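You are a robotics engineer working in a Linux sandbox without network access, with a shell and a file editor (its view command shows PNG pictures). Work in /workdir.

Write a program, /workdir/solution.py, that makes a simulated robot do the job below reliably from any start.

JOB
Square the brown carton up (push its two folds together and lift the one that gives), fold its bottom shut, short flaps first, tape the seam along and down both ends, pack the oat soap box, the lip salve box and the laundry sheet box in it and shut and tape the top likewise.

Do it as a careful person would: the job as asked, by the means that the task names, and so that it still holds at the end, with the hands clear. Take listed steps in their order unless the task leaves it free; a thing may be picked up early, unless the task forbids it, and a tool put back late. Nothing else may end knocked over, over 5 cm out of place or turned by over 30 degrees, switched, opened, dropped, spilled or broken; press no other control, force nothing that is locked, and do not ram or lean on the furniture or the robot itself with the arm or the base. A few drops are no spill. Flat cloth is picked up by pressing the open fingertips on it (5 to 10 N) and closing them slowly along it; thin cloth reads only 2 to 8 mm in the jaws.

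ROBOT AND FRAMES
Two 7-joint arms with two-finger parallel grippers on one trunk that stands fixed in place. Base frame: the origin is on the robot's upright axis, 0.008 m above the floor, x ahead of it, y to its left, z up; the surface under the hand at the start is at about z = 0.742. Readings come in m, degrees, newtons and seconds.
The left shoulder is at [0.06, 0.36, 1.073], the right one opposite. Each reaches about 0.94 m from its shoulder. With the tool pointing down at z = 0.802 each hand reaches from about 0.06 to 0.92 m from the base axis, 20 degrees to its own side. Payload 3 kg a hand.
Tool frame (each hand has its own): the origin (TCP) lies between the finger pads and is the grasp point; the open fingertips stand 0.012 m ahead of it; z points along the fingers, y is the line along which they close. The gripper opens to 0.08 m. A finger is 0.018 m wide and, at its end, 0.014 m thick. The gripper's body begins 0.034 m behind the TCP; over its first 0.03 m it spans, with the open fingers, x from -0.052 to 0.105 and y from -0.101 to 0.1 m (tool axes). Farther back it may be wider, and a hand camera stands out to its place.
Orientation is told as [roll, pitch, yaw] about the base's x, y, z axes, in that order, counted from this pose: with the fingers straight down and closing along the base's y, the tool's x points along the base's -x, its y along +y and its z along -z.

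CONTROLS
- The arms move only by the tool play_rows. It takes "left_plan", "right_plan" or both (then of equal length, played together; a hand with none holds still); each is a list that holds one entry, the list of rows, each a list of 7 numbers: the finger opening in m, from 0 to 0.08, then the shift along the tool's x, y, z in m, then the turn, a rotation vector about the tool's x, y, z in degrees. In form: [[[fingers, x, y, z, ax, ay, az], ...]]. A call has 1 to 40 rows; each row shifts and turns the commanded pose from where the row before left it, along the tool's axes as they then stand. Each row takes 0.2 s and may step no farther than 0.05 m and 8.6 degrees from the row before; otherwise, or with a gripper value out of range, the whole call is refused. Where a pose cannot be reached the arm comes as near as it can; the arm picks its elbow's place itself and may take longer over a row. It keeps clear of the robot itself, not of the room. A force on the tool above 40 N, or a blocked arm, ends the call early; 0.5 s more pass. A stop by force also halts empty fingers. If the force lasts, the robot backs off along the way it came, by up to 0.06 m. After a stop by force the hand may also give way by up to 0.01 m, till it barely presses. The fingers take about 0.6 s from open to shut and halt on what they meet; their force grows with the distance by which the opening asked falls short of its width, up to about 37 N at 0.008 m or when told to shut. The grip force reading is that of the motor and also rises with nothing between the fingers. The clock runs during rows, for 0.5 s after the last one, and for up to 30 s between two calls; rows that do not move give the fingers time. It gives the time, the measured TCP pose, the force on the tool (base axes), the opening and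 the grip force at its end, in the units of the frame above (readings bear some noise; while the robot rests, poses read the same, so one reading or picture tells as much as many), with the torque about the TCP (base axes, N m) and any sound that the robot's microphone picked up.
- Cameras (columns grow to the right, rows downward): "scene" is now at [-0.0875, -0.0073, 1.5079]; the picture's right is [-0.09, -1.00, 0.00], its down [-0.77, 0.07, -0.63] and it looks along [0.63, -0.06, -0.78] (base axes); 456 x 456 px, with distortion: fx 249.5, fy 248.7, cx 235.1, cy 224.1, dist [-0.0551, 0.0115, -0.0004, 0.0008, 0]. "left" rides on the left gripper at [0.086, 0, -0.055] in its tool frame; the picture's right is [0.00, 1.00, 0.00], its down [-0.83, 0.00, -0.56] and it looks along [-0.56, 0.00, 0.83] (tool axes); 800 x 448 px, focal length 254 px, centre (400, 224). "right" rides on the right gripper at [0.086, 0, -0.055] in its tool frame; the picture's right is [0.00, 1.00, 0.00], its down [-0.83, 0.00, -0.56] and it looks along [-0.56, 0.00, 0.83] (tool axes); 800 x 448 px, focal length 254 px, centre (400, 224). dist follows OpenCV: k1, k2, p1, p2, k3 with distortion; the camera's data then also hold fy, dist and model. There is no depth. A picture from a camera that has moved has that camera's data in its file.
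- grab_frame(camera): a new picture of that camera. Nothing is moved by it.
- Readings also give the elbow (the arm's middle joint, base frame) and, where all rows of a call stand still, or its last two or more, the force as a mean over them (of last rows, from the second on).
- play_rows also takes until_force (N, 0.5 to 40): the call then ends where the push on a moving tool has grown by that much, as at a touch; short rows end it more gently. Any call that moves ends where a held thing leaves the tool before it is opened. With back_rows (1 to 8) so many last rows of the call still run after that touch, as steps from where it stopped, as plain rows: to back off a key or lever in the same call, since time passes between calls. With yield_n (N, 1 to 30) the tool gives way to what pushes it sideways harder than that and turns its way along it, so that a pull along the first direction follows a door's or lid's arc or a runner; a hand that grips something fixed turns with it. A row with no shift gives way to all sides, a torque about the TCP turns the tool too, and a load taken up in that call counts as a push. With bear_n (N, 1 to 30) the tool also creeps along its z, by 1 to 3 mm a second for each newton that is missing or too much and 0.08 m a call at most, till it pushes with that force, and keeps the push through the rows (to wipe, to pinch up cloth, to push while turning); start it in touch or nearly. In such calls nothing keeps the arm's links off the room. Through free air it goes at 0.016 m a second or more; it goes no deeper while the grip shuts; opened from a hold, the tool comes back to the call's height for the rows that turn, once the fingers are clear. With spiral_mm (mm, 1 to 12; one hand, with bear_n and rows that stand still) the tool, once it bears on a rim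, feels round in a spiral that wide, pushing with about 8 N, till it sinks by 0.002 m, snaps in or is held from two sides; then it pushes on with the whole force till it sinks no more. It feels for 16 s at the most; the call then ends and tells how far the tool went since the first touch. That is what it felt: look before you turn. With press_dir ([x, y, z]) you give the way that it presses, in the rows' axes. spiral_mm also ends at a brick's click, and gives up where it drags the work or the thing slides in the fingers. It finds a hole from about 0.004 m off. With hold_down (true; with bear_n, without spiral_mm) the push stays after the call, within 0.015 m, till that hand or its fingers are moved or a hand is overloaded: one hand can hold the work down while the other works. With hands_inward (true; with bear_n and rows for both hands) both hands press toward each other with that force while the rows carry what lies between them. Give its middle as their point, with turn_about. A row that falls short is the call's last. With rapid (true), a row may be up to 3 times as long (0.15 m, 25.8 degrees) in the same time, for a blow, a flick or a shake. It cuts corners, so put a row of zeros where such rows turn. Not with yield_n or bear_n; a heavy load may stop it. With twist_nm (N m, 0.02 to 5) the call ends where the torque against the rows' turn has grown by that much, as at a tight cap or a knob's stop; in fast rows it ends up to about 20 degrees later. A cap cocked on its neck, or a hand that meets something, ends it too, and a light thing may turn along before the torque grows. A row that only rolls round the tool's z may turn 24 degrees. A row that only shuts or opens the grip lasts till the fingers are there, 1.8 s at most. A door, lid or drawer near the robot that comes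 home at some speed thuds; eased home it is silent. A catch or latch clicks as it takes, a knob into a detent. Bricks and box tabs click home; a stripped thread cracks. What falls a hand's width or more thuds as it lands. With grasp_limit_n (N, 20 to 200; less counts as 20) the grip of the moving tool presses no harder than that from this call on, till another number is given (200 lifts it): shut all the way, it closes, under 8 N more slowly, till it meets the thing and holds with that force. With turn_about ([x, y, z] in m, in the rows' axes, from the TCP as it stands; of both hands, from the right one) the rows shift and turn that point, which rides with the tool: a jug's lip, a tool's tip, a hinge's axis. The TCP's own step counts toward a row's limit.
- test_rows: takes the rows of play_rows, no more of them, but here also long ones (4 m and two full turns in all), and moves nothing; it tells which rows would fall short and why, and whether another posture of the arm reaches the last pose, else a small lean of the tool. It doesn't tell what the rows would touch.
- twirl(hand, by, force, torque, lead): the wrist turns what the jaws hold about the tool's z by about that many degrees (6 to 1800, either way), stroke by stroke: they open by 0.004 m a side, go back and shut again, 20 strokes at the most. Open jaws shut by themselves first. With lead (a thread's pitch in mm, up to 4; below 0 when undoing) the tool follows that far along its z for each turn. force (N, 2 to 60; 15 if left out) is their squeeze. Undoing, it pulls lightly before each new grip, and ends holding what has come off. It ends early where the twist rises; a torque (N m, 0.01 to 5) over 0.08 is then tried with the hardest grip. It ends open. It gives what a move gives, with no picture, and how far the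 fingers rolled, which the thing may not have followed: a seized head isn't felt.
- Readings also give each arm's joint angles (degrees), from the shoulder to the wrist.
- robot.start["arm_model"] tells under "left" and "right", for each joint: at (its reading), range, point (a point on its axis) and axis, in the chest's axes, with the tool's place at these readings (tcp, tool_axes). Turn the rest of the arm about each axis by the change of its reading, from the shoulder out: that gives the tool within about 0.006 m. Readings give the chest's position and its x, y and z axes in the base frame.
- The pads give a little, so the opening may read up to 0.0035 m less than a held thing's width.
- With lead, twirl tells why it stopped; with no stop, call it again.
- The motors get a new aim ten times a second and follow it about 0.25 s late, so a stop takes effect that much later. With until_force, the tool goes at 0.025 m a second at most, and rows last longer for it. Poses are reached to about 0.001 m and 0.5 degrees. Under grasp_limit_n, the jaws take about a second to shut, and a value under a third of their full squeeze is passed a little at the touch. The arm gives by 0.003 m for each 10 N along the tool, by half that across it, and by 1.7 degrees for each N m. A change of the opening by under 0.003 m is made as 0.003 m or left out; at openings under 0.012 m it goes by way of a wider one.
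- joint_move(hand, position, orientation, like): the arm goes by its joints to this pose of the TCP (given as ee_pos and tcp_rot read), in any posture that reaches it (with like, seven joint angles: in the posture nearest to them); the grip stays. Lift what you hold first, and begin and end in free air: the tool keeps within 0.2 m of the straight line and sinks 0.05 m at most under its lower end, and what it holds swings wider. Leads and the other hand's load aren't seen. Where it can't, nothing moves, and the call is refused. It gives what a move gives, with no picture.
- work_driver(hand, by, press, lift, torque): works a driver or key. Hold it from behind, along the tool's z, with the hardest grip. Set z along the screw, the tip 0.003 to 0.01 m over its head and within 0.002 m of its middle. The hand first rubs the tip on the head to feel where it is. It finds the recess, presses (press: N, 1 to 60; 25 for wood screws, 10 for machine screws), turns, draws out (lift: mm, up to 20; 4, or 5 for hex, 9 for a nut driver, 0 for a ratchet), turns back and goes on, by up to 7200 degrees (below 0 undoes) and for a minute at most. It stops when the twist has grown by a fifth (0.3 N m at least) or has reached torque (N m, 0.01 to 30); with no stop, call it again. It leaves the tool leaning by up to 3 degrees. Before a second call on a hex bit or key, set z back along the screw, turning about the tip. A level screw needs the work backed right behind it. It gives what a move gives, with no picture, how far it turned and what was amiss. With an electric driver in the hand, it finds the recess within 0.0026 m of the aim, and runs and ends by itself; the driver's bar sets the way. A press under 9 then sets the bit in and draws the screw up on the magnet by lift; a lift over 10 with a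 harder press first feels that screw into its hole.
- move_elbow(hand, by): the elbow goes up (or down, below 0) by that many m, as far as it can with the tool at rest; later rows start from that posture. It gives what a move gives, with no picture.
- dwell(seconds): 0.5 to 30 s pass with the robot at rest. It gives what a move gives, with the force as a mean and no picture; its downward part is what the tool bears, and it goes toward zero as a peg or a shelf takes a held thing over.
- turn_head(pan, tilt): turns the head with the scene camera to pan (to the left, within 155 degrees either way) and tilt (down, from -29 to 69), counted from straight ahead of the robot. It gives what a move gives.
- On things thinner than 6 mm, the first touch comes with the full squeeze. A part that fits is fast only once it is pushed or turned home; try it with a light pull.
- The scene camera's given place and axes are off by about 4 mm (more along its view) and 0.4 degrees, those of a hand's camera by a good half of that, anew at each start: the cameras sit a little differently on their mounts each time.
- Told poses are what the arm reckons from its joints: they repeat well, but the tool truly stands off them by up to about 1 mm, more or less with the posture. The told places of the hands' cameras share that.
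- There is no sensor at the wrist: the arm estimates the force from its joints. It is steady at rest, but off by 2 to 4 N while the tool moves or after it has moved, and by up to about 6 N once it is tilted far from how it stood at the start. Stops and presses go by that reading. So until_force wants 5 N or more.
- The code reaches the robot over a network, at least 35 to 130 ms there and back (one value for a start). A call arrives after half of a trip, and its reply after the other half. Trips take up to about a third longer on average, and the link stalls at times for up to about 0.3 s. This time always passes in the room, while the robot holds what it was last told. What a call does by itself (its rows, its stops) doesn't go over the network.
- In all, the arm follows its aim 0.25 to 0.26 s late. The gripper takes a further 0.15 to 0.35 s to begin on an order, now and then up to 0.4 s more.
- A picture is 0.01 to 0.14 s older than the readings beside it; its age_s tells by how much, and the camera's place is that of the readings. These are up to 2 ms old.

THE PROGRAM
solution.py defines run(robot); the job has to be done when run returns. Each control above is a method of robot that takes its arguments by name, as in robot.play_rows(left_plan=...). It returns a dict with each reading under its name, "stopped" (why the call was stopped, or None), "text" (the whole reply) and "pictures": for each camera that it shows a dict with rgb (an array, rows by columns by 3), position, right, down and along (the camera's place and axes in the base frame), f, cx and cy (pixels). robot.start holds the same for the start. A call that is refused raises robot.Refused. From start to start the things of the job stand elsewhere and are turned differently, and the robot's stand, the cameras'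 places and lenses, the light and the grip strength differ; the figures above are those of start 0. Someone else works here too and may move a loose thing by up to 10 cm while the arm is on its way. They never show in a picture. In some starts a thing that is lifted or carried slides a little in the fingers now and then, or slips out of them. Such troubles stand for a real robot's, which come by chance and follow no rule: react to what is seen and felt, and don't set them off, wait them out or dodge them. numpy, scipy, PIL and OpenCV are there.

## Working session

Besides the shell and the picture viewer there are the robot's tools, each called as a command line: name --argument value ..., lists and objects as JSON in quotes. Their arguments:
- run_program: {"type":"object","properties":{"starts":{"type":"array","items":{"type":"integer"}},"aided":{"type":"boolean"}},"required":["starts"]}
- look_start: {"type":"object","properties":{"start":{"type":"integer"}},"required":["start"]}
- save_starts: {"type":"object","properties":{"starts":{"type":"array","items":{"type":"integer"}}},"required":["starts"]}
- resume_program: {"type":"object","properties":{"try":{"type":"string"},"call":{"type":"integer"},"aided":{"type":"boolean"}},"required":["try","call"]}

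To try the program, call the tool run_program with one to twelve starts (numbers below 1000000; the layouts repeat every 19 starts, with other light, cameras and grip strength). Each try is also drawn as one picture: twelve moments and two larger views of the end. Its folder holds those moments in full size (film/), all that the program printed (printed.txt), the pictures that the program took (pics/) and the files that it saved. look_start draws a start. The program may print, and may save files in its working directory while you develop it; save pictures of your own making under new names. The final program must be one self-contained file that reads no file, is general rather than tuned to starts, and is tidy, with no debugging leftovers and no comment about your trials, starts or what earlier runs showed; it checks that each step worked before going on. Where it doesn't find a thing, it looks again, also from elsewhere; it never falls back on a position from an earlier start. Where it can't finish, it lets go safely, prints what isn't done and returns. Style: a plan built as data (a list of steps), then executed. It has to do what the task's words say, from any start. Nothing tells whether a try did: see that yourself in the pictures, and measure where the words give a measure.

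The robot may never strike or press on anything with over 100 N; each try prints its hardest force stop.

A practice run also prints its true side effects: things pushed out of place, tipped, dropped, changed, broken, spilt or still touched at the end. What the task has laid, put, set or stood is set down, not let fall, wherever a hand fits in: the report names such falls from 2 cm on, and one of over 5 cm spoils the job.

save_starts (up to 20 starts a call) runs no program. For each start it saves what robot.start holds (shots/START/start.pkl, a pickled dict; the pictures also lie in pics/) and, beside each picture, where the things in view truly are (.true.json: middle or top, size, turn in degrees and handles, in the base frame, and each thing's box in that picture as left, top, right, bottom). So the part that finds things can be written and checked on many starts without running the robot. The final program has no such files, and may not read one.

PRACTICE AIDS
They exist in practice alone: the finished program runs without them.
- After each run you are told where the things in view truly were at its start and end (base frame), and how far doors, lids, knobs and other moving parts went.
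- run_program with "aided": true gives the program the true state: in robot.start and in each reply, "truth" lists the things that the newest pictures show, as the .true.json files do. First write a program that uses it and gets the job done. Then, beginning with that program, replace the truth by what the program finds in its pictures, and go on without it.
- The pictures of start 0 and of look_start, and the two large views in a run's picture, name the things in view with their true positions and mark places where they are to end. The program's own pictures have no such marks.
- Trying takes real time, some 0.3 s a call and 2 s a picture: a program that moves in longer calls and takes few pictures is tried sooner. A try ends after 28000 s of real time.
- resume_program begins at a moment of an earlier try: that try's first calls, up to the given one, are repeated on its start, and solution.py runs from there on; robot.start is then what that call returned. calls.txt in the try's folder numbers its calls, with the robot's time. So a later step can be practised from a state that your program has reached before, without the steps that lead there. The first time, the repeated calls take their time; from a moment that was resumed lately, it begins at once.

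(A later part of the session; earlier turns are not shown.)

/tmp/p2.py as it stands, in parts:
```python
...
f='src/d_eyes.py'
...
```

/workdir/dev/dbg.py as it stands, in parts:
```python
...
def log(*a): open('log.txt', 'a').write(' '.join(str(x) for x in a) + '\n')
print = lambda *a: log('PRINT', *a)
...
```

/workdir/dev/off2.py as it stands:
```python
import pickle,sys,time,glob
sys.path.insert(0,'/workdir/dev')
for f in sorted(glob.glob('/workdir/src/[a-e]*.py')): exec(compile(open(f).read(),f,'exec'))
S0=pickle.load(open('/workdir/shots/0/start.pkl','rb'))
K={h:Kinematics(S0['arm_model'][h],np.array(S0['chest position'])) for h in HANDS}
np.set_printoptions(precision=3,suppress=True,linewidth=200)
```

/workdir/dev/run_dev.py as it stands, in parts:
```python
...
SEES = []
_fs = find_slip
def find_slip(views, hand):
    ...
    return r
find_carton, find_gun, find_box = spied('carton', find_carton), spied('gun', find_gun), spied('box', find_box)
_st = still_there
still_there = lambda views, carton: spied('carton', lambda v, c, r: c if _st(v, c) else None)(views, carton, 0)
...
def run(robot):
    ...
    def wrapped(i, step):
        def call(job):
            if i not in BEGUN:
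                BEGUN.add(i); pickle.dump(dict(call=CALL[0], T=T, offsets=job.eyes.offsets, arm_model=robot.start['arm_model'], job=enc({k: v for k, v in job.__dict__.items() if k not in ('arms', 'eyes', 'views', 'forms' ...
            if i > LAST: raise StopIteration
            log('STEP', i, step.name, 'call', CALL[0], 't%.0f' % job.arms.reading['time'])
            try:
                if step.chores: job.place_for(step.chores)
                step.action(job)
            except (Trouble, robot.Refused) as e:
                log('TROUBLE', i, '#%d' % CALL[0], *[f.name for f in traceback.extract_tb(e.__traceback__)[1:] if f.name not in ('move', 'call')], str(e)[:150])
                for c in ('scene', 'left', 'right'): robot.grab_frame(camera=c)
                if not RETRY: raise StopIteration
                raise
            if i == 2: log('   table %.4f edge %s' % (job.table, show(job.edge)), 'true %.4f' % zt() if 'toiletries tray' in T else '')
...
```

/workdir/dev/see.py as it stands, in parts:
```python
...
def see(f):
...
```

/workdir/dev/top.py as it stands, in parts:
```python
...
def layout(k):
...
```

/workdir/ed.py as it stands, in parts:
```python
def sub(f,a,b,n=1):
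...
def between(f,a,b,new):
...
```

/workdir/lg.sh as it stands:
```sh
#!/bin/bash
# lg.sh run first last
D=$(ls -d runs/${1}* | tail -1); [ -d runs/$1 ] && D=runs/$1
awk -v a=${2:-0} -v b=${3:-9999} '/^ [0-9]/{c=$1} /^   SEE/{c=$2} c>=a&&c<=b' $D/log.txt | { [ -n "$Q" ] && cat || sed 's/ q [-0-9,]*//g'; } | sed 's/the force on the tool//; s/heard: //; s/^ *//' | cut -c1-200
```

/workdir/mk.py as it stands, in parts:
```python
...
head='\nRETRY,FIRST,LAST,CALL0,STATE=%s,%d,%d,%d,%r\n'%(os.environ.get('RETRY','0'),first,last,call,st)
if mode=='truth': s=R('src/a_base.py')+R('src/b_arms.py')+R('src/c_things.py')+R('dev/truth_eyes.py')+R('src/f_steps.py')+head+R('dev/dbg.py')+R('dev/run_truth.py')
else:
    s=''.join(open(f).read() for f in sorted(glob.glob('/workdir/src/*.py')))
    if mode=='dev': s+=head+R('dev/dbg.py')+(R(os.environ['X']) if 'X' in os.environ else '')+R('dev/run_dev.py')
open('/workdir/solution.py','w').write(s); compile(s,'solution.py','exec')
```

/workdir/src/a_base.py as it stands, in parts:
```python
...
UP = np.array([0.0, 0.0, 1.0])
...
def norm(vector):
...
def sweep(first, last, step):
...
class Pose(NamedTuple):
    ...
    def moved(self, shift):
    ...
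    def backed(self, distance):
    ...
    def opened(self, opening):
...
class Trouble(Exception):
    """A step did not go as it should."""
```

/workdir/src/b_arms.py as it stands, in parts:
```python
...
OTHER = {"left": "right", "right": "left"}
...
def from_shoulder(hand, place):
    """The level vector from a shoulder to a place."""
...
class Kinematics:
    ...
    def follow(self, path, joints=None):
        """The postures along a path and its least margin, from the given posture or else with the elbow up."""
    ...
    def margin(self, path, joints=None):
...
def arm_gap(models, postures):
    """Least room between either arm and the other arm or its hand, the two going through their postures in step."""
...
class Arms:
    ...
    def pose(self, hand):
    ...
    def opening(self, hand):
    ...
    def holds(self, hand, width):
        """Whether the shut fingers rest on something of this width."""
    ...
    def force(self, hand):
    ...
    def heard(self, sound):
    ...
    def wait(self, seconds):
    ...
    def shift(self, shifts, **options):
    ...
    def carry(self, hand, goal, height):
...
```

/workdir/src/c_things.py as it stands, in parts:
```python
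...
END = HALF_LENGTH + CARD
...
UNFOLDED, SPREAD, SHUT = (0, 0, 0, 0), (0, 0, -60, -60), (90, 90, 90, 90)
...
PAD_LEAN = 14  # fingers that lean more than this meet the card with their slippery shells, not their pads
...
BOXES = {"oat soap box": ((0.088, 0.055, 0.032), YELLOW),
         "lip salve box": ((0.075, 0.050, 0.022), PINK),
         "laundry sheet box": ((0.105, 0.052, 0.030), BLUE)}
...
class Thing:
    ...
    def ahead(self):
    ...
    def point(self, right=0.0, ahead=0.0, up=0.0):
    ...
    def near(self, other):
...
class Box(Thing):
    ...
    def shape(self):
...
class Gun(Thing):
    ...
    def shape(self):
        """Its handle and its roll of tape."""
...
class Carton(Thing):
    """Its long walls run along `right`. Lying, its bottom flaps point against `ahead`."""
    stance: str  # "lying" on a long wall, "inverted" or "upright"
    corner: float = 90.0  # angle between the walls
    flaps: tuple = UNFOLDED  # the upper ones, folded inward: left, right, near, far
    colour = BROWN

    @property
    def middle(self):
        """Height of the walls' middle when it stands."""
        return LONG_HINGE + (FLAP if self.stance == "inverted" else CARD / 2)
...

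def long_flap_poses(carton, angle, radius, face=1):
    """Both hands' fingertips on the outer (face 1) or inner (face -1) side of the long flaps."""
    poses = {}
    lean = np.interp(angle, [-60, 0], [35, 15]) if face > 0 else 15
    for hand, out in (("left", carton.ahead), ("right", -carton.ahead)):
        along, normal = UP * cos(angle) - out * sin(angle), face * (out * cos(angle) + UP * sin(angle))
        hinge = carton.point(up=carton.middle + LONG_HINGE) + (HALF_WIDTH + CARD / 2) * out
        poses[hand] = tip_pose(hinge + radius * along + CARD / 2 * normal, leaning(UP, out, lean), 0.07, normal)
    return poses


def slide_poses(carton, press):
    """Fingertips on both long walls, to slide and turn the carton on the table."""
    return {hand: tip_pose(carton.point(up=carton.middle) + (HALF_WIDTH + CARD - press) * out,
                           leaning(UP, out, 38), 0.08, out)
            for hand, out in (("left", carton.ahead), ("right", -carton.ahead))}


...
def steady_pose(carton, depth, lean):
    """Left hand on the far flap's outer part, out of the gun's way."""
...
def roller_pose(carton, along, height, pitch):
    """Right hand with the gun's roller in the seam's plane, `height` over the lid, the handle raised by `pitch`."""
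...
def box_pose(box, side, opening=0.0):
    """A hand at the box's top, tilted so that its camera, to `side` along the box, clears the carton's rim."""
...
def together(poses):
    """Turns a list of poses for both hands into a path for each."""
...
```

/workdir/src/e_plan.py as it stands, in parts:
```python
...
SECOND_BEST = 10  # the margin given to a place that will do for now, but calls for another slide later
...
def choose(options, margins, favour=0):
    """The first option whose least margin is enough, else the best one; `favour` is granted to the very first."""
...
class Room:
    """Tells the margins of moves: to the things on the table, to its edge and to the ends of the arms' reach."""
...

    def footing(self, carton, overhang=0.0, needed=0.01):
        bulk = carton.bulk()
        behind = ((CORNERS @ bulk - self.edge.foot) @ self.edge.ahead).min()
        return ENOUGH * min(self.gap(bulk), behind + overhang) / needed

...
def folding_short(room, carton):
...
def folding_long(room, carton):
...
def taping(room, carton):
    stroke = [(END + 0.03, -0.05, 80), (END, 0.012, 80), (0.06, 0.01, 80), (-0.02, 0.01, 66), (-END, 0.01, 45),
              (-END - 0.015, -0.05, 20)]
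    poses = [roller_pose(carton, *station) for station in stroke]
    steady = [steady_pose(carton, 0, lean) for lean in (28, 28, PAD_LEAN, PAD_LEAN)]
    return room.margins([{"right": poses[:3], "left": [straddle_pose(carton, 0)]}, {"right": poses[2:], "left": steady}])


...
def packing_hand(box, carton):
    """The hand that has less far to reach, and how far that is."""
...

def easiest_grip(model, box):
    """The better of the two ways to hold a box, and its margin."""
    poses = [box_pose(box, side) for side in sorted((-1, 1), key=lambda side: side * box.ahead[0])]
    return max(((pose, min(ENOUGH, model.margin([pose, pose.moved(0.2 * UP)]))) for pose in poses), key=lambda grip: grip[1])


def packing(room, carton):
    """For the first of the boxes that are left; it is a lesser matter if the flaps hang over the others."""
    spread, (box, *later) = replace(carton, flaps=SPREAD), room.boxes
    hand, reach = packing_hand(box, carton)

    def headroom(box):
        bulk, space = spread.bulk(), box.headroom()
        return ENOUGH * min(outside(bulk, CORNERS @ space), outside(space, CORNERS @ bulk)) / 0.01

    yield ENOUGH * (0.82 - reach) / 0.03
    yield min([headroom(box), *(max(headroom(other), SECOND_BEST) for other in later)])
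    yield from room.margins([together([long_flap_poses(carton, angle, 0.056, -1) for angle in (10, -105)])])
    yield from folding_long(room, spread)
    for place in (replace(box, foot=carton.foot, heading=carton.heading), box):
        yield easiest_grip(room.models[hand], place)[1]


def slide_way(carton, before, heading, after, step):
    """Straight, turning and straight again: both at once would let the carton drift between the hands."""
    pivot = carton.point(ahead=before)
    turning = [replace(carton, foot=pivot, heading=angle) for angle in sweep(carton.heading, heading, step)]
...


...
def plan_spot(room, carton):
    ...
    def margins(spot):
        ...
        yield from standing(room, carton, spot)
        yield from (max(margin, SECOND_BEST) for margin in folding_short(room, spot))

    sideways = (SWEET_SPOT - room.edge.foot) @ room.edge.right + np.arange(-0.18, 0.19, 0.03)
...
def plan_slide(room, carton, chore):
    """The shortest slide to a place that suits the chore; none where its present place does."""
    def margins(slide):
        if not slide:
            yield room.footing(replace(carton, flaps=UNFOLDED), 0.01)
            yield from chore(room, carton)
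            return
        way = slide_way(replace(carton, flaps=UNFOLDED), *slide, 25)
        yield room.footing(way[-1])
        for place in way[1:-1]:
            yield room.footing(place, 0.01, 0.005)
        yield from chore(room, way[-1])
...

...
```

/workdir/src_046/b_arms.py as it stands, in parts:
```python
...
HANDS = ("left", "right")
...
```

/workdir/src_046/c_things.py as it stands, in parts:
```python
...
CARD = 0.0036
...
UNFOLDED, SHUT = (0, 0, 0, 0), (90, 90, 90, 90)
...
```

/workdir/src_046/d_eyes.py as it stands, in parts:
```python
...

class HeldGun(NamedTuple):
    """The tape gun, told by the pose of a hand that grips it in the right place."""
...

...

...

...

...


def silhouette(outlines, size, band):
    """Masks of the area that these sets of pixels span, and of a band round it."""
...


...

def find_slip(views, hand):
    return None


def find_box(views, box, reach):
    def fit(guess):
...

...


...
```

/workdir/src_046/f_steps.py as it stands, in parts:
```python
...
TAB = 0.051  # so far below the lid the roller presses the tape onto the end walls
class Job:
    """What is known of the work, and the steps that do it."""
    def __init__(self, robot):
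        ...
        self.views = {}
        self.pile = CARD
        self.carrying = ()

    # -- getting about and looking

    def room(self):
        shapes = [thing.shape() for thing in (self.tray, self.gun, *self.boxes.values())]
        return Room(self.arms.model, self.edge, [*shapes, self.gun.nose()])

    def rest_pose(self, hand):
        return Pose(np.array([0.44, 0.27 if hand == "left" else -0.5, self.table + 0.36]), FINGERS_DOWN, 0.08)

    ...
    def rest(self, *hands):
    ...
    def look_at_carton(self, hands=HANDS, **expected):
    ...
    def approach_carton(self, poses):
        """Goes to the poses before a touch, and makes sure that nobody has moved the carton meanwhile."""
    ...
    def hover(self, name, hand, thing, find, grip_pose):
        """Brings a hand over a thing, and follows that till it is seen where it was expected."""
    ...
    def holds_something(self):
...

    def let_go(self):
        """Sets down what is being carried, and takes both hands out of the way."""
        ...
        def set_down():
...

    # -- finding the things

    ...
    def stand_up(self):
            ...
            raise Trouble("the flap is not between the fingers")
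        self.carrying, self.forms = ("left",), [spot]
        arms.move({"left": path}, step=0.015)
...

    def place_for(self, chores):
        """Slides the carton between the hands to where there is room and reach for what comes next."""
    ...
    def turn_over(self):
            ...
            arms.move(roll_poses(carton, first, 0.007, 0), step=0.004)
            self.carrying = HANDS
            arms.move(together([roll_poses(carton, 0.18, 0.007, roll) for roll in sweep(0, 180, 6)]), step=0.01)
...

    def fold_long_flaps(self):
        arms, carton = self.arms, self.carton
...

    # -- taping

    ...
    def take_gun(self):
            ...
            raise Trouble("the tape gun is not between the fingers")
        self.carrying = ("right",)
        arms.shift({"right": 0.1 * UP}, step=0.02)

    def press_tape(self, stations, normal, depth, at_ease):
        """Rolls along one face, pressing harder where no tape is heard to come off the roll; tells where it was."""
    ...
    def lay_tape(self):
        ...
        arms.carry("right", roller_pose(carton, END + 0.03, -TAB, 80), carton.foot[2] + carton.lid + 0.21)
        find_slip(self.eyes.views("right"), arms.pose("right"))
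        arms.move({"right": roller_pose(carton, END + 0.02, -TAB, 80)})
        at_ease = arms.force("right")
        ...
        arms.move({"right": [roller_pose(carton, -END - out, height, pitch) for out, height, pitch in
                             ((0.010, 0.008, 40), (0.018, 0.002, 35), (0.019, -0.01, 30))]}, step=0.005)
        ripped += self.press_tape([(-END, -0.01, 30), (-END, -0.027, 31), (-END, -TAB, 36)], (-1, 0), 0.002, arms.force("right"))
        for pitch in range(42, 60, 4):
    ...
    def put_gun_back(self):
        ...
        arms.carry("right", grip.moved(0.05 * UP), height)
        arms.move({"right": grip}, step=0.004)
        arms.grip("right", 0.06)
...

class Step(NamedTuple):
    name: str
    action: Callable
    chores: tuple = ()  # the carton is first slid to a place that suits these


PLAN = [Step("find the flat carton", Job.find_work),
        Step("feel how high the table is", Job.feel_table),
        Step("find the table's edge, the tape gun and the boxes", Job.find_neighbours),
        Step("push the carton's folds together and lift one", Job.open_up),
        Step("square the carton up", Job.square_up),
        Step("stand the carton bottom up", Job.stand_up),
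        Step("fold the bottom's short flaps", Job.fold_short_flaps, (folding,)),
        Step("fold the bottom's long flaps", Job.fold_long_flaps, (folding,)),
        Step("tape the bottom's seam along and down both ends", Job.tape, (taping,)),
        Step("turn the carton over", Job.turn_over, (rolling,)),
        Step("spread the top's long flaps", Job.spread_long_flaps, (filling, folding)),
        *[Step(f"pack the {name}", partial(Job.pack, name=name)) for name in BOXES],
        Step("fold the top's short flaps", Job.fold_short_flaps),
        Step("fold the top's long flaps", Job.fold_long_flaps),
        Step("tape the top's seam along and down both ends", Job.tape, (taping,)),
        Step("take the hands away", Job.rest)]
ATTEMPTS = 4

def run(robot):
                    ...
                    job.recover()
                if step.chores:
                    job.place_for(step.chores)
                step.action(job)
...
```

```bash
cd /workdir && cat > dev/e36.py <<'E'
exec(open('/workdir/dev/off2.py').read())
src=open('src/c_things.py').read(); a=src.index('def long_flap_poses'); f=src[a:src.index('def slide_poses')]
class R:
    def margins(moves):
        out=[]
        for mv in moves:
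            P={h:K[h].follow(mv[h]) for h in mv}; out+=[P[h][1] for h in HANDS]+[500*arm_gap(K,{h:P[h][0] for h in P})]
        return ','.join('%d'%x for x in out)
for L in (15,20):
  exec(f.replace('[35, 15]) if face > 0 else 15','[35, %d]) if face > 0 else %d'%(L,L)))
  for hd in (60,80,100):
    s=''
    for x,y in ((.55,-.2),(.62,-.25),(.62,-.13),(.62,0),(.69,-.13)):
        c=Carton(np.array([x,y,.751]),hd,'upright',90,SPREAD)
        s+=' | '+folding_long(R,c)+' '+R.margins([together([long_flap_poses(c, angle, 0.056, -1) for angle in (10, -105)])])
    print(L,hd,s)
for st in ('inverted','upright'):
  for hd in (60,80,100,120):
    print(st[:3],hd,*[' | '+taping(R,Carton(np.array([x,y,.751]),hd,st)) for x,y in ((.55,-.2),(.62,-.25),(.62,-.13),(.62,0),(.69,-.13))])
E
OMP_NUM_THREADS=1 python3 dev/e36.py
```

```text
15 60  | 32,11,-11 33,14,21 | 1,24,-12 5,26,16 | 25,23,-8 29,27,24 | 31,28,0 39,33,32 | -7,35,-8 11,40,21
15 80  | 37,25,-8 39,24,22 | 17,39,-1 21,38,20 | 35,37,-11 37,38,20 | 46,39,-11 47,43,21 | 22,47,-6 25,48,28
15 100  | 40,33,-1 44,34,22 | 23,44,3 28,48,20 | 39,48,2 42,50,27 | 39,46,-11 43,47,21 | 28,37,1 32,42,34
20 60  | 32,11,-7 33,15,29 | 5,24,-4 8,27,26 | 25,23,-1 29,27,33 | 31,28,10 38,33,43 | -7,35,1 9,39,32
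20 80  | 38,26,0 41,25,34 | 20,39,11 24,39,34 | 36,37,-1 38,38,32 | 46,39,-2 47,43,32 | 24,47,4 26,49,42
20 100  | 42,34,10 46,35,35 | 26,44,14 31,49,34 | 41,48,14 44,51,39 | 39,46,-2 43,47,32 | 31,37,14 34,41,50
inv 60  | 51,29,72,32,-63,24  | 39,42,70,3,-5,25  | 51,43,72,29,0,21  | 33,36,75,39,-72,13  | 45,38,70,10,8,12
inv 80  | 47,41,69,39,-127,37  | 34,36,54,20,-4,36  | 49,38,68,36,-2,31  | 37,35,68,46,10,26  | 42,25,65,24,8,29
inv 100  | 39,37,24,43,0,57  | 24,24,3,27,13,56  | 42,25,31,42,7,48  | 45,20,61,48,9,31  | 35,-4,35,31,19,46
inv 120  | 29,27,-14,45,22,72  | -2,3,-33,31,25,77  | 33,0,-3,45,27,71  | 49,-25,30,40,22,47  | 24,-61,0,36,4,68
upr 60  | 49,28,72,33,-30,20  | 39,42,75,6,-2,23  | 45,42,75,30,2,21  | 36,33,76,39,-61,18  | 44,38,74,12,9,15
upr 80  | 47,40,71,39,-41,36  | 34,36,63,21,1,36  | 49,37,72,37,3,33  | 40,34,67,47,14,22  | 42,24,69,25,13,29
upr 100  | 40,37,39,44,4,54  | 24,22,10,28,17,58  | 43,23,35,42,12,54  | 46,18,59,49,14,25  | 35,-9,33,32,23,48
upr 120  | 30,26,0,43,25,62  | -1,-2,-33,31,26,77  | 34,-2,-3,45,27,54  | 49,-29,27,43,22,34  | 24,-64,0,36,5,67
```

```bash
cd /workdir && cat > /tmp/p.py <<'E'
import sys; sys.path.insert(0,'/workdir')
from ed import *
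sub('src/c_things.py','[35, 15]) if face > 0 else 15','[35, 28]) if face > 0 else 18')
sub('src/e_plan.py','''        yield from (max(margin, SECOND_BEST) for margin in folding_short(room, spot))
''','''        yield from folding_long(room, spot)
        yield from (max(margin, SECOND_BEST) for margin in folding_short(room, spot))
''')
F='src/f_steps.py'
between(F,'        shapes = [thing.shape() for thing in (self.tray','    def rest_pose','''        return Room(self.arms.model, self.edge, self.tray, self.gun, list(self.boxes.values()))

''')
sub(F,'''        self.carrying = ()

    # -- getting''','''        self.carrying = ()
        self.put_back = None  # how to be rid of what is being carried

    # -- getting''')
between(F,'    def let_go','    # -- finding the things','''    def set_down(self):
        if self.arms.shift({hand: -0.3 * UP for hand in self.carrying}, step=0.004, until_force=8):
            self.carrying = ()

    def let_go(self):
        """Sets down what is being carried, and takes both hands out of the way."""
        arms = self.arms

        def release():
            arms.move({hand: arms.pose(hand).opened(min(0.08, arms.opening(hand) + 0.015)) for hand in HANDS})
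            arms.move({hand: arms.aim[hand].backed(0.03) for hand in HANDS}, step=0.01)

        for _ in range(2):
            with suppress(Trouble, arms.robot.Refused):
                if self.holds_something():
                    self.put_back()
        if self.holds_something():
            raise Trouble("what is in the hand could not be set down")
        self.carrying = ()
        for move in (release, partial(self.rest, "right"), partial(self.rest, "left"), self.rest):
            with suppress(Trouble, arms.robot.Refused):
                move()

    def recover(self):
        self.let_go()
        if self.tray:
            self.look_at_carton()
            self.rest()

''')
sub(F,'''        self.carrying, self.forms = ("left",), [spot]''','''        self.carrying, self.put_back, self.forms = ("left",), self.set_down, [spot]''')
sub(F,'''            self.carrying = HANDS''','''            self.carrying, self.put_back = HANDS, self.set_down''')
sub(F,'''        self.carrying = ("right",)
''','''        self.carrying, self.put_back = ("right",), self.put_gun_back
''')
between(F,'    def place_for','            way = slide_way','''    def place_for(self, chore):
        """Slides the carton between the hands to where there is room and reach for what comes next."""
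        arms = self.arms
        for _ in range(3):
            carton = self.carton
            slide = plan_slide(self.room(), carton, chore)
            if not slide:
                break
            if min(carton.flaps[2:]) < -20:
                self.raise_long_flaps()
                continue
''')
between(F,'    def fold_long_flaps','    # -- taping','''    def push_long_flaps(self, bend, rest):
        """Pushes them inward to `bend`; gives the angle of the one that springs back farther."""
        arms, carton = self.arms, self.carton
        first = min(carton.flaps[2:]) - 25

        def path(angles):
            return together([long_flap_poses(carton, angle, np.interp(angle, [-50, 0, 45, 90], [0.06, 0.055, 0.055, 0.045]))
                             for angle in angles])

        self.approach_carton(long_flap_poses(carton, first, 0.1))
        self.carton = replace(carton, flaps=(*carton.flaps[:2], rest, rest))
        arms.move(path(sweep(first, bend, 6)), step=0.008)
        arms.wait(5)
        arms.move(path(sweep(bend, rest - 10, 10)), step=0.01)
        return min(self.look_at_carton().flaps[2:])

    def fold_long_flaps(self):
        if self.push_long_flaps(98, 48) < 30:
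            raise Trouble("the long flaps spring open")

    def raise_long_flaps(self):
        if self.push_long_flaps(40, 5) < -20:
            raise Trouble("the long flaps do not stay up")

    def spread_long_flaps(self):
        arms, carton = self.arms, self.carton
        first = max(carton.flaps[2:]) + 10
        self.approach_carton({hand: pose.moved(0.05 * UP) for hand, pose in long_flap_poses(carton, first, 0.056, -1).items()})
        self.carton = replace(carton, flaps=SPREAD)
        arms.move(together([long_flap_poses(carton, angle, 0.056, -1) for angle in sweep(first, -105, 6)]), step=0.008)
        arms.wait(5)
        arms.move(together([long_flap_poses(carton, angle, 0.056, -1) for angle in sweep(-105, -35, 10)]), step=0.01)
        if max(self.look_at_carton().flaps[2:]) > -45:
            raise Trouble("the long flaps spring back over the opening")

    # -- packing

    def pack(self, name):
        """The boxes go one on the other, since the hand fits into the carton only in its middle."""
        def packed():
            box = replace(self.boxes[name], foot=self.carton.point(up=self.pile), heading=self.carton.heading)
            return find_box(self.views.values(), box, 0.07)

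        if not packed():
            if max(self.carton.flaps[2:]) > -45:
                self.spread_long_flaps()
            hand, _ = packing_hand(self.boxes[name], self.carton)
            self.lay_in(hand, self.take_box(hand, name))
            self.look_at_carton()
            if not packed():
                raise Trouble(f"the {name} is not in the carton")
        self.pile += self.boxes.pop(name).size[2]

    def take_box(self, hand, name):
        arms = self.arms

        def grip_pose(box):
            return easiest_grip(arms.model[hand], box)[0]

        def put_back():
            arms.carry(hand, grip.moved(0.02 * UP), self.table + 0.25)
            self.release_box(hand, grip)

        self.rest(OTHER[hand])
        box = self.boxes[name] = self.hover(name, hand, self.boxes[name], find_box, grip_pose)
        grip = grip_pose(box)
        arms.move({hand: [pose.opened(box.size[1] + 0.016) for pose in (grip.moved(0.03 * UP), grip)]}, step=0.01)
        arms.grip(hand, 0.0, grasp_limit_n=20)
        if not arms.holds(hand, box.size[1]):
            raise Trouble(f"the {name} is not between the fingers")
        self.carrying, self.put_back = (hand,), put_back
        return box

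    def lay_in(self, hand, box):
        arms, carton = self.arms, self.carton
        goal, _ = easiest_grip(arms.model[hand], replace(box, foot=carton.point(up=self.pile), heading=carton.heading))
        above = goal.moved((0.2 - self.pile) * UP)
        arms.carry(hand, above, self.table + 0.25)
        views = self.eyes.views(*HANDS)
        seen = carton if still_there(views, carton) else find_carton(views, carton, 0.16)
        if not (seen and seen.near(carton)):
            raise Trouble("the carton has been moved")
        arms.move({hand: goal.moved(0.02 * UP)}, step=0.012)
        self.release_box(hand, goal)
        arms.move({hand: above.opened(arms.aim[hand].opening)}, step=0.02)

    def release_box(self, hand, pose):
        self.arms.move({hand: pose.moved(-0.002 * UP)}, step=0.003, until_force=7)
        self.carrying = ()
        self.arms.grip(hand, self.arms.opening(hand) + 0.018, grasp_limit_n=200)

''')
between(F,'class Step(','ATTEMPTS','''class Step(NamedTuple):
    name: str
    action: Callable
    chore: Callable = None  # the carton is first slid to a place that suits it


PLAN = [Step("find the flat carton", Job.find_work),
        Step("feel how high the table is", Job.feel_table),
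        Step("find the table's edge, the tape gun and the boxes", Job.find_neighbours),
        Step("push the carton's folds together and lift one", Job.open_up),
        Step("square the carton up", Job.square_up),
        Step("stand the carton bottom up", Job.stand_up),
        Step("fold the bottom's short flaps", Job.fold_short_flaps, folding_short),
        Step("fold the bottom's long flaps", Job.fold_long_flaps, folding_long),
        Step("tape the bottom's seam along and down both ends", Job.tape, taping),
        Step("turn the carton over", Job.turn_over, rolling),
        *[Step(f"pack the {name}", partial(Job.pack, name=name), packing) for name in BOXES],
        Step("fold the top's short flaps", Job.fold_short_flaps, folding_short),
        Step("fold the top's long flaps", Job.fold_long_flaps, folding_long),
        Step("tape the top's seam along and down both ends", Job.tape, taping),
        Step("take the hands away", Job.rest)]
''')
sub(F,'''                if step.chores:
                    job.place_for(step.chores)''','''                if step.chore:
                    job.place_for(step.chore)''')
sub('dev/run_dev.py','if step.chores: job.place_for(step.chores)','if step.chore: job.place_for(step.chore)')
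E
python3 /tmp/p.py; cat dev/x3.py | head -20; cat > dev/x4.py <<'E'
def _x(self):
    arms = self.arms; carton = self.carton = Carton(np.array([0.660, 0.008, self.table]), 80.2, 'inverted', 90, SHUT)
    arms.aim['right'] = roller_pose(carton, -0.109, 0.006, 46); arms.aim['left'] = steady_pose(carton, 0.01, PAD_LEAN)
    P = 22
    arms.move({"right": [roller_pose(carton, -END - out, height, pitch) for out, height, pitch in ((0.010, 0.008, 40), (0.018, 0.002, 32), (0.019, -0.01, P))]}, step=0.005)
    self.press_tape([(-END, -0.01, P), (-END, -0.03, P), (-END, -TAB, P)], (-1, 0), 0.002, arms.force("right"))
    for pitch in range(P + 4, 64, 4):
        arms.move({"right": roller_pose(carton, -END - 0.01, -TAB, pitch)}, step=0.01)
        if arms.heard("snap"):
            log('snap at', pitch); break
    arms.shift({"right": -0.05 * carton.right}, step=0.01); arms.shift({"right": -0.1 * carton.ahead}); arms.robot.grab_frame(camera='scene')
PLAN[8] = Step('x', _x)
E
X=dev/x4.py CALL=153 python3 mk.py dev 8 8 046_start48
```

```text
def fine(job, tag, stations):
    out = []
    for key, st in stations:
        job.arms.heard.clear(); job.arms.move({'right': roller_pose(job.carton, *st)}, step=0.005)
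        if job.arms.heard: out.append('%.0f%s' % (1000 * key, ''.join(w[0] for w in job.arms.heard).replace('r', '', 1)))
    log('NOTE', tag, *out, 'F', fm(job.arms.force('right')))
START = [0.054, 0.043]
def lay_tape(self):
    arms, carton = self.arms, self.carton; s0 = START.pop(0); R = ROLLER_RADIUS
    arms.travel({"right": roller_pose(carton, END + 0.03, -s0, 80)}, self.table + 0.36)
    log('NOTE ease', fm(arms.force('right')))
    fine(self, 'far', [(d, (END + R - 0.007, -d, 80)) for d in np.arange(s0, 0.004, -0.003)])
    fine(self, 'corner', [(a / 1000, (END + (R - 0.003) * cos(a), (R - 0.002) * sin(a), 80)) for a in (0, 30, 60, 90)])
    top = [(a, (a, R - 0.0055, np.interp(a, [-END, 0.04], [45, 80]))) for a in np.arange(0.112, -0.114, -0.004)]
    fine(self, 'top', top[:14]); self.change_hold(); fine(self, 'top', top[14:])
    arms.move({"left": steady_pose(carton, 0.010, PAD_LEAN)}, angle=4)
    fine(self, 'corner', [(o, (-END - o, h, p)) for o, h, p in ((0.010, 0.008, 40), (0.018, 0.002, 35), (0.019, -0.006, 30))])
    fine(self, 'near', [(d, (-END - R + 0.005, -d, 30)) for d in np.arange(0.006, 0.055, 0.003)])
    fine(self, 'cut', [(p / 1000, (-END - R + 0.002, -0.054, p)) for p in range(42, 60, 4)])
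    arms.shift({"right": -0.05 * carton.right}, step=0.01)
resume 046_start48 103
```

resume_program --try "046_start48" --call 153 --aided true

```text
start 48: the program ran to its end; ended at 341 s after 17 calls; force stops 0; side effects: care carton back bottom is still touched; tape gun is still touched; picture: runs/047_start48/film.png
truly, at the start (base frame, m): brown carton middle [0.635, -0.09, 0.762], turned -88.0 degrees; oat soap box middle [0.723, 0.227, 0.78], turned 91.0 degrees; brown carton inside top [0.59, -0.092, 0.838], turned -88.0 degrees; lip salve box middle [0.639, 0.232, 0.775], turned 82.0 degrees; laundry sheet box middle [0.559, 0.236, 0.779], turned 89.0 degrees; brown carton back bottom flap middle [0.552, -0.243, 0.771], turned to 0.0 degrees (shut 90.0, open 0.0); brown carton back wall middle [0.641, -0.239, 0.771], turned to 178.0 degrees (shut 90.0, open 0.0); brown carton front bottom flap middle [0.546, -0.093, 0.762], turned to 0.0 degrees (shut 90.0, open 0.0); brown carton left bottom flap middle [0.548, -0.058, 0.768], turned to 0.0 degrees (shut 90.0, open 0.0); brown carton left wall middle [0.633, -0.055, 0.768], turned to 2.0 degrees (shut 90.0, open 0.0); toiletries tray middle [0.643, 0.232, 0.765], turned 87.0 degrees; brown carton back top flap middle [0.73, -0.236, 0.771], turned to 0.0 degrees (shut 90.0, open 0.0); brown carton front top flap middle [0.723, -0.086, 0.762], turned to 0.0 degrees (shut 90.0, open 0.0); brown carton left top flap middle [0.718, -0.051, 0.768], turned to 0.0 degrees (shut 90.0, open 0.0); red tape gun middle [0.767, -0.457, 0.789], turned -9.0 degrees
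truly, at the end (base frame, m): brown carton middle [0.648, -0.066, 0.886], turned -10.0 degrees; oat soap box middle [0.723, 0.227, 0.78], turned 91.0 degrees; brown carton inside top [0.662, 0.01, 0.931], turned -10.0 degrees; lip salve box middle [0.639, 0.232, 0.775], turned 82.0 degrees; laundry sheet box middle [0.559, 0.236, 0.779], turned 89.0 degrees; brown carton back bottom flap middle [0.675, 0.046, 0.937], turned to 90.3 degrees (shut 90.0, open 0.0); red tape gun middle [0.422, -0.052, 1.03], turned -10.0 degrees; brown carton back wall middle [0.681, 0.084, 0.886], turned to 92.6 degrees (shut 90.0, open 0.0); brown carton left bottom flap middle [0.592, 0.02, 0.933], turned to 90.0 degrees (shut 90.0, open 0.0); brown carton front bottom flap middle [0.655, -0.028, 0.937], turned to 90.3 degrees (shut 90.0, open 0.0); brown carton left wall middle [0.555, 0.029, 0.886], turned to 87.4 degrees (shut 90.0, open 0.0); brown carton back top flap middle [0.681, 0.083, 0.798], turned to 1.2 degrees (shut 90.0, open 0.0); brown carton left top flap middle [0.555, 0.029, 0.801], turned to 0.1 degrees (shut 90.0, open 0.0); brown carton front top flap middle [0.648, -0.066, 0.798], turned to 0.4 degrees (shut 90.0, open 0.0); toiletries tray middle [0.643, 0.232, 0.765], turned 87.0 degrees; carton leaflet middle [1.056, -0.107, 0.893], turned -75.0 degrees
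truly, parts that move: brown carton back bottom flap turns from 90 (shut) to 0 (open) degrees: 0 at the start, -0.5 to 90.3 on the way, 90.3 at the end; brown carton back wall turns from 90 (shut) to 0 (open) degrees: 178 at the start, 46.4 to 178 on the way, 92.6 at the end; brown carton front bottom flap turns from 90 (shut) to 0 (open) degrees: 0 at the start, -0.3 to 90.3 on the way, 90.3 at the end; brown carton left bottom flap turns from 90 (shut) to 0 (open) degrees: 0 at the start, 0 to 143.9 on the way, 90 at the end; brown carton left wall turns from 90 (shut) to 0 (open) degrees: 2 at the start, 2 to 133.6 on the way, 87.4 at the end; brown carton back top flap turns from 90 (shut) to 0 (open) degrees: 0 at the start, 0 to 1.2 on the way, 1.2 at the end; brown carton front top flap turns from 90 (shut) to 0 (open) degrees: 0 at the start, 0 to 0.8 on the way, 0.4 at the end; brown carton left top flap turns from 90 (shut) to 0 (open) degrees: 0 at the start, 0 to 0.1 on the way, 0.1 at the end
```

```bash
cd /workdir && Q=1 ./lg.sh 047 | sed 's/| l .*| r/r/'; grep "snap at\|CRASH" -A3 runs/047*/log.txt | head -1
```

```text
STEP 8 x call 153 t319
154 t324 r 378,56,1030 F -0,1,-4 w22.1 q -3,-6,44,153,138,69,-44
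155 t325 r 387,55,1030 F -1,0,-3 w22.1 q -4,-5,44,152,136,68,-44
156 t326 r 388,55,1029 F -3,1,-3 w22.1 q -4,-4,44,152,136,68,-44
157 t327 r 389,55,1030 F -5,1,-2 w22.1 q -4,-4,44,151,136,68,-44 rip
158 t328 r 389,54,1009 F -4,2,-1 w22.1 q -4,0,44,151,136,69,-48
159 t329 r 390,55,1009 F -6,2,-1 w22.1 q -4,0,43,151,135,69,-48 rip
160 t330 r 390,55,988 F -5,1,-3 w22.1 q -4,6,43,150,135,69,-52 rip
pressed 1,1,1
161 t331 r 394,54,999 F 0,2,-4 w22.1 q -4,3,43,150,134,68,-47
162 t332 r 402,52,1009 F -1,2,-4 w22.1 q -5,2,42,149,133,68,-40
163 t333 r 411,51,1019 F -0,2,-4 w22.1 q -5,1,42,148,132,68,-34
164 t334 r 420,49,1027 F -1,2,-4 w22.1 q -6,0,42,147,131,67,-28
165 t335 r 430,47,1036 F -1,2,-5 w22.1 q -6,0,41,146,130,67,-23
166 t336 r 440,46,1042 F -1,1,-3 w22.1 q -6,0,41,145,128,66,-18
167 t337 r 450,44,1049 F 0,2,-4 w22.1 q -7,0,40,144,127,66,-12 snap
snap at 50
168 t339 r 402,53,1049 F 0,2,-4 w22.1 q -4,-7,42,150,134,67,-12
169 t341 r 385,-46,1049 F 0,1,-3 w22.1 q -10,-20,36,163,124,80,-6
STOPPED
snap at 50
```

```bash
cd /workdir && cat > /tmp/p.py <<'E'
import sys; sys.path.insert(0,'/workdir')
from ed import *
F='src/f_steps.py'
sub(F,'''        find_slip(self.eyes.views("right"), arms.pose("right"))\n''','')
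between('src/d_eyes.py','class HeldGun','def silhouette','')
between('src/d_eyes.py','def find_slip','def find_box','')
between('dev/run_dev.py','_fs = find_slip','find_carton, find_gun','')
sub(F,'(0.018, 0.002, 35), (0.019, -0.01, 30))','(0.018, 0.002, 32), (0.019, -0.01, 23))')
sub(F,'[(-END, -0.01, 30), (-END, -0.027, 31), (-END, -TAB, 36)]','[(-END, -down, 23) for down in (0.01, 0.03, TAB)]')
sub(F,'range(42, 60, 4)','range(42, 64, 4)')
sub(F,'''        arms.shift({"right": -0.05 * carton.right}, step=0.01)
''','''        arms.shift({"right": -0.05 * carton.right}, step=0.01)
        arms.shift({"right": -0.06 * carton.ahead}, step=0.02)
''')
sub(F,'arms.move({"right": grip}, step=0.004)','arms.move({"right": grip}, step=0.004, until_force=12)')
sub('src/e_plan.py','-0.05, 20)]','-0.03, 23)]')
between(F,'        def packed():','            if max(self.carton.flaps','''        def packed():
            places = [replace(self.boxes[name], foot=self.carton.point(up=up), heading=self.carton.heading) for up in (self.pile, CARD)]
            return name == self.lifted and any(find_box(self.views.values(), place, 0.07) for place in places)

        if not packed():
''')
sub(F,'        self.carrying, self.put_back = (hand,), put_back\n','        self.carrying, self.put_back, self.lifted = (hand,), put_back, name\n')
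sub(F,'        self.pile = CARD\n','        self.pile = CARD\n        self.lifted = None  # the box that was taken last\n')
E
python3 /tmp/p.py; time bash two.sh dev/e28.py
```

```text
 0 drag [ 0. -2.] 0 |spot 61,-13,70 |tape 62,-9,110  5s|roll 62,-17,70 |p1L - m10#2|p2R - m10#2|p3R 61,-21,80 |s 61,-21,70 |tape 63,-21,100  3s
 1 drag [-1. -5.] 0 |spot 62,-13,70 |tape 66,2,90  10s|roll 66,-6,80 |s 65,-10,60 |tape 65,-10,100 
 2 drag [-3.  5.] 0 |spot 57,-19,70 |tape 56,-15,110 m8#9 4s|roll - m11#0|p1R - m10#2|p2R 59,-27,100 |p3R - |s 57,-30,60 |l - m12#2|tape 51,-20,120 m10#5 4s
 3 drag [-2. -1.] 0 |spot 67,-12,60 m12#4 16s|s - m13#3|l - m12#2|tape 70,-5,70 |roll 66,-16,80 |p1L - m11#1|p2L - m11#1|p3L - m11#1|s 66,-16,70 |tape 69,-9,70 
 4 drag - |spot 62,-13,70 |tape 65,3,80  7s|roll 62,-13,80 |s 62,-13,60 |tape 65,3,80  6s
 5 drag [-3. -2.] 12 |spot 59,-13,70 |tape 60,-9,110 m13#9 10s|roll - m12#1|s 60,-9,60 |l - m12#4|tape 52,-2,120 m12#10 8s
 6 drag [-3.  4.] -12 |spot 62,-13,70 |tape 65,3,90  15s|roll 64,-5,80 |p1L - m13#10|p2L - m13#10|p3L - m13#10|s 63,-9,60 |l - m12#4|tape 60,-9,110  4s
 7 drag [-6.  1.] -12 |spot 64,-13,70 |tape 65,-17,100 m13#9 5s|roll 66,-25,100 |p1R - |p2R - m14#1|p3L 64,-17,120 |s 64,-17,70 |tape 65,-14,100 
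 8 drag [-5. -1.] 0 |spot 65,-13,60 |tape 68,-6,70 |roll 65,-13,70 |p1L - m14#10|p2L - m14#10|p3L - m14#10|l - m14#4|tape 65,-13,100 
 9 drag [-6.  6.] -24 |spot 62,-13,70 |tape 61,-21,100 m9#9 4s|roll - m12#1|p1R 62,-25,90 |p2R - |p3L 64,-13,80 |s - m12#4|tape 63,-21,100  7s
10 drag - |spot 66,-13,90 m10#9 17s|s 66,-5,50  11s|l 66,-5,70  4s|roll 66,-13,90 |p1L 66,-13,80 |s - m10#4|tape 68,-5,70 
11 drag [-7. -6.] 0 |spot 68,-13,90 m10#9 8s|s 68,-13,60 m3#0 9s|l 68,-13,80 m12#8|tape 69,-9,90 m12#8|roll 69,-25,90 |p1R - m12#4|p2L 68,-13,80 |p3L - m3#12|s 68,-13,70 m7#0 4s|tape - m11#6
12 drag [-0.  0.] 12 |spot 63,-13,70 |tape 61,-9,110  3s|roll 61,-9,90 |s 61,-9,80 |tape 60,-5,110 
13 drag [-6. -1.] 12 |spot 65,-20,70 m11#10 5s|s - m11#4|tape 65,-28,90 m10#2 6s|roll 65,-32,90 |p1R - m-6#12 14s|p2R 65,-28,90  8s|p3R - m14#12|s 65,-24,70  11s|l - m11#2|tape 64,-27,90 m12#8 8s
14 drag [-6. -4.] 0 |spot 62,-13,70 |tape 65,3,80  7s|roll 62,-9,70 |p1L - m10#10|p2L - m10#10|p3L - m10#10|l - m10#4|tape 65,-1,80 
15 drag - |spot 66,-13,90 m10#9 8s|s 68,-21,70 m9#5 8s|l 68,-21,80 |tape 66,-13,100 m14#5 8s|roll 68,-25,100 |p1R - |p2R - |p3L 66,-13,80 |s 67,-13,70 |tape - m9#6
16 drag [-6. -4.] 0 m2#6 3s|spot 60,-25,70 m4#1|s - m14#4|tape 60,-33,90 m7#8|roll 60,-33,110 |p1R 55,-37,80 m9#7 4s|p2R 56,-29,80 |p3R - |s 58,-26,70 |tape 58,-30,100 m11#8
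17 drag [-2. -1.] -24 |spot 59,-13,70 |tape 59,-13,110 m9#8 5s|roll - m13#0|p1L - m10#2|p2R 64,-24,100 |p3R - |s 61,-24,60 |l - m14#4|tape 56,-20,110  7s
18 drag [-7.  2.] -24 |spot 60,-13,70 |tape 59,-9,110 m11#9 6s|roll 63,-21,80 |p1R - |p2R - |p3R - |s 61,-28,70 |l - m12#2|tape 57,-28,100 m12#13 7s
real	3m38.322s
user	5m59.331s
sys	0m6.040s
```

```bash
cd /workdir && cat > /tmp/p.py <<'E'
import sys; sys.path.insert(0,'/workdir')
from ed import *
P='src/e_plan.py'
sub(P,'def footing(self, carton, overhang=0.0, needed=0.01)','def footing(self, carton, overhang=0.02, needed=0.01)')
sub(P,'flaps=UNFOLDED), 0.01)','flaps=UNFOLDED), needed=0.005)')
sub(P,'room.footing(place, 0.01, 0.005)','room.footing(place, needed=0.005)')
between(P,'def easiest_grip','def packing(','''def easiest_grip(model, box, skews=(0,)):
    """The best of the ways to hold a box, and its margin. Fingers that close askew turn the box into line."""
    def margins(pose):
        return [model.margin([pose, pose.moved(0.2 * UP)])]

    pose = choose([box_pose(replace(box, heading=box.heading + skew), side)
                   for skew in skews for side in sorted((-1, 1), key=lambda side: side * box.ahead[0])], margins)
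    return pose, margins(pose)[0]


''')
between(P,'    for place in (replace(box, foot=carton.foot','def slide_way','''    yield easiest_grip(room.models[hand], replace(box, foot=carton.foot, heading=carton.heading))[1]


''')
sub('src/f_steps.py','return easiest_grip(arms.model[hand], box)[0]','return easiest_grip(arms.model[hand], box, (0, -16, 16))[0]')
E
python3 /tmp/p.py; cat > dev/e36.py <<'E'
exec(open('/workdir/dev/see.py').read()); exec(open('dev/top.py').read().split('if __name__')[0])
for k in range(19):
    o=layout(k); s=''
    for n in BOXES:
        b=o[n]
        for h in HANDS:
            if norm(from_shoulder(h,b.foot))<0.82:
                m=easiest_grip(K[h],b)[1]
                if m<15: s+=' | %s %s d%.2f %d %s'%(n[:3],h,norm(from_shoulder(h,b.foot)),m,[round(easiest_grip(K[h],b,(sk,))[1]) for sk in (-16,16)])
    if s: print(k,s)
E
OMP_NUM_THREADS=1 python3 dev/e36.py
```

```text
1  | oat right d0.80 10 [25, -13]
4  | oat right d0.75 0 [11, 15] | lip right d0.80 -6 [14, 7]
10  | lau right d0.78 -6 [14, 11]
11  | lau left d0.76 2 [17, 9]
13  | oat right d0.81 -6 [14, 6] | lip right d0.76 14 [31, -2] | lau right d0.73 13 [31, 13]
15  | lip right d0.78 14 [1, 17]
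```

```bash
cd /workdir && RETRY=1 python3 mk.py dev
```

```text
(no output)
```

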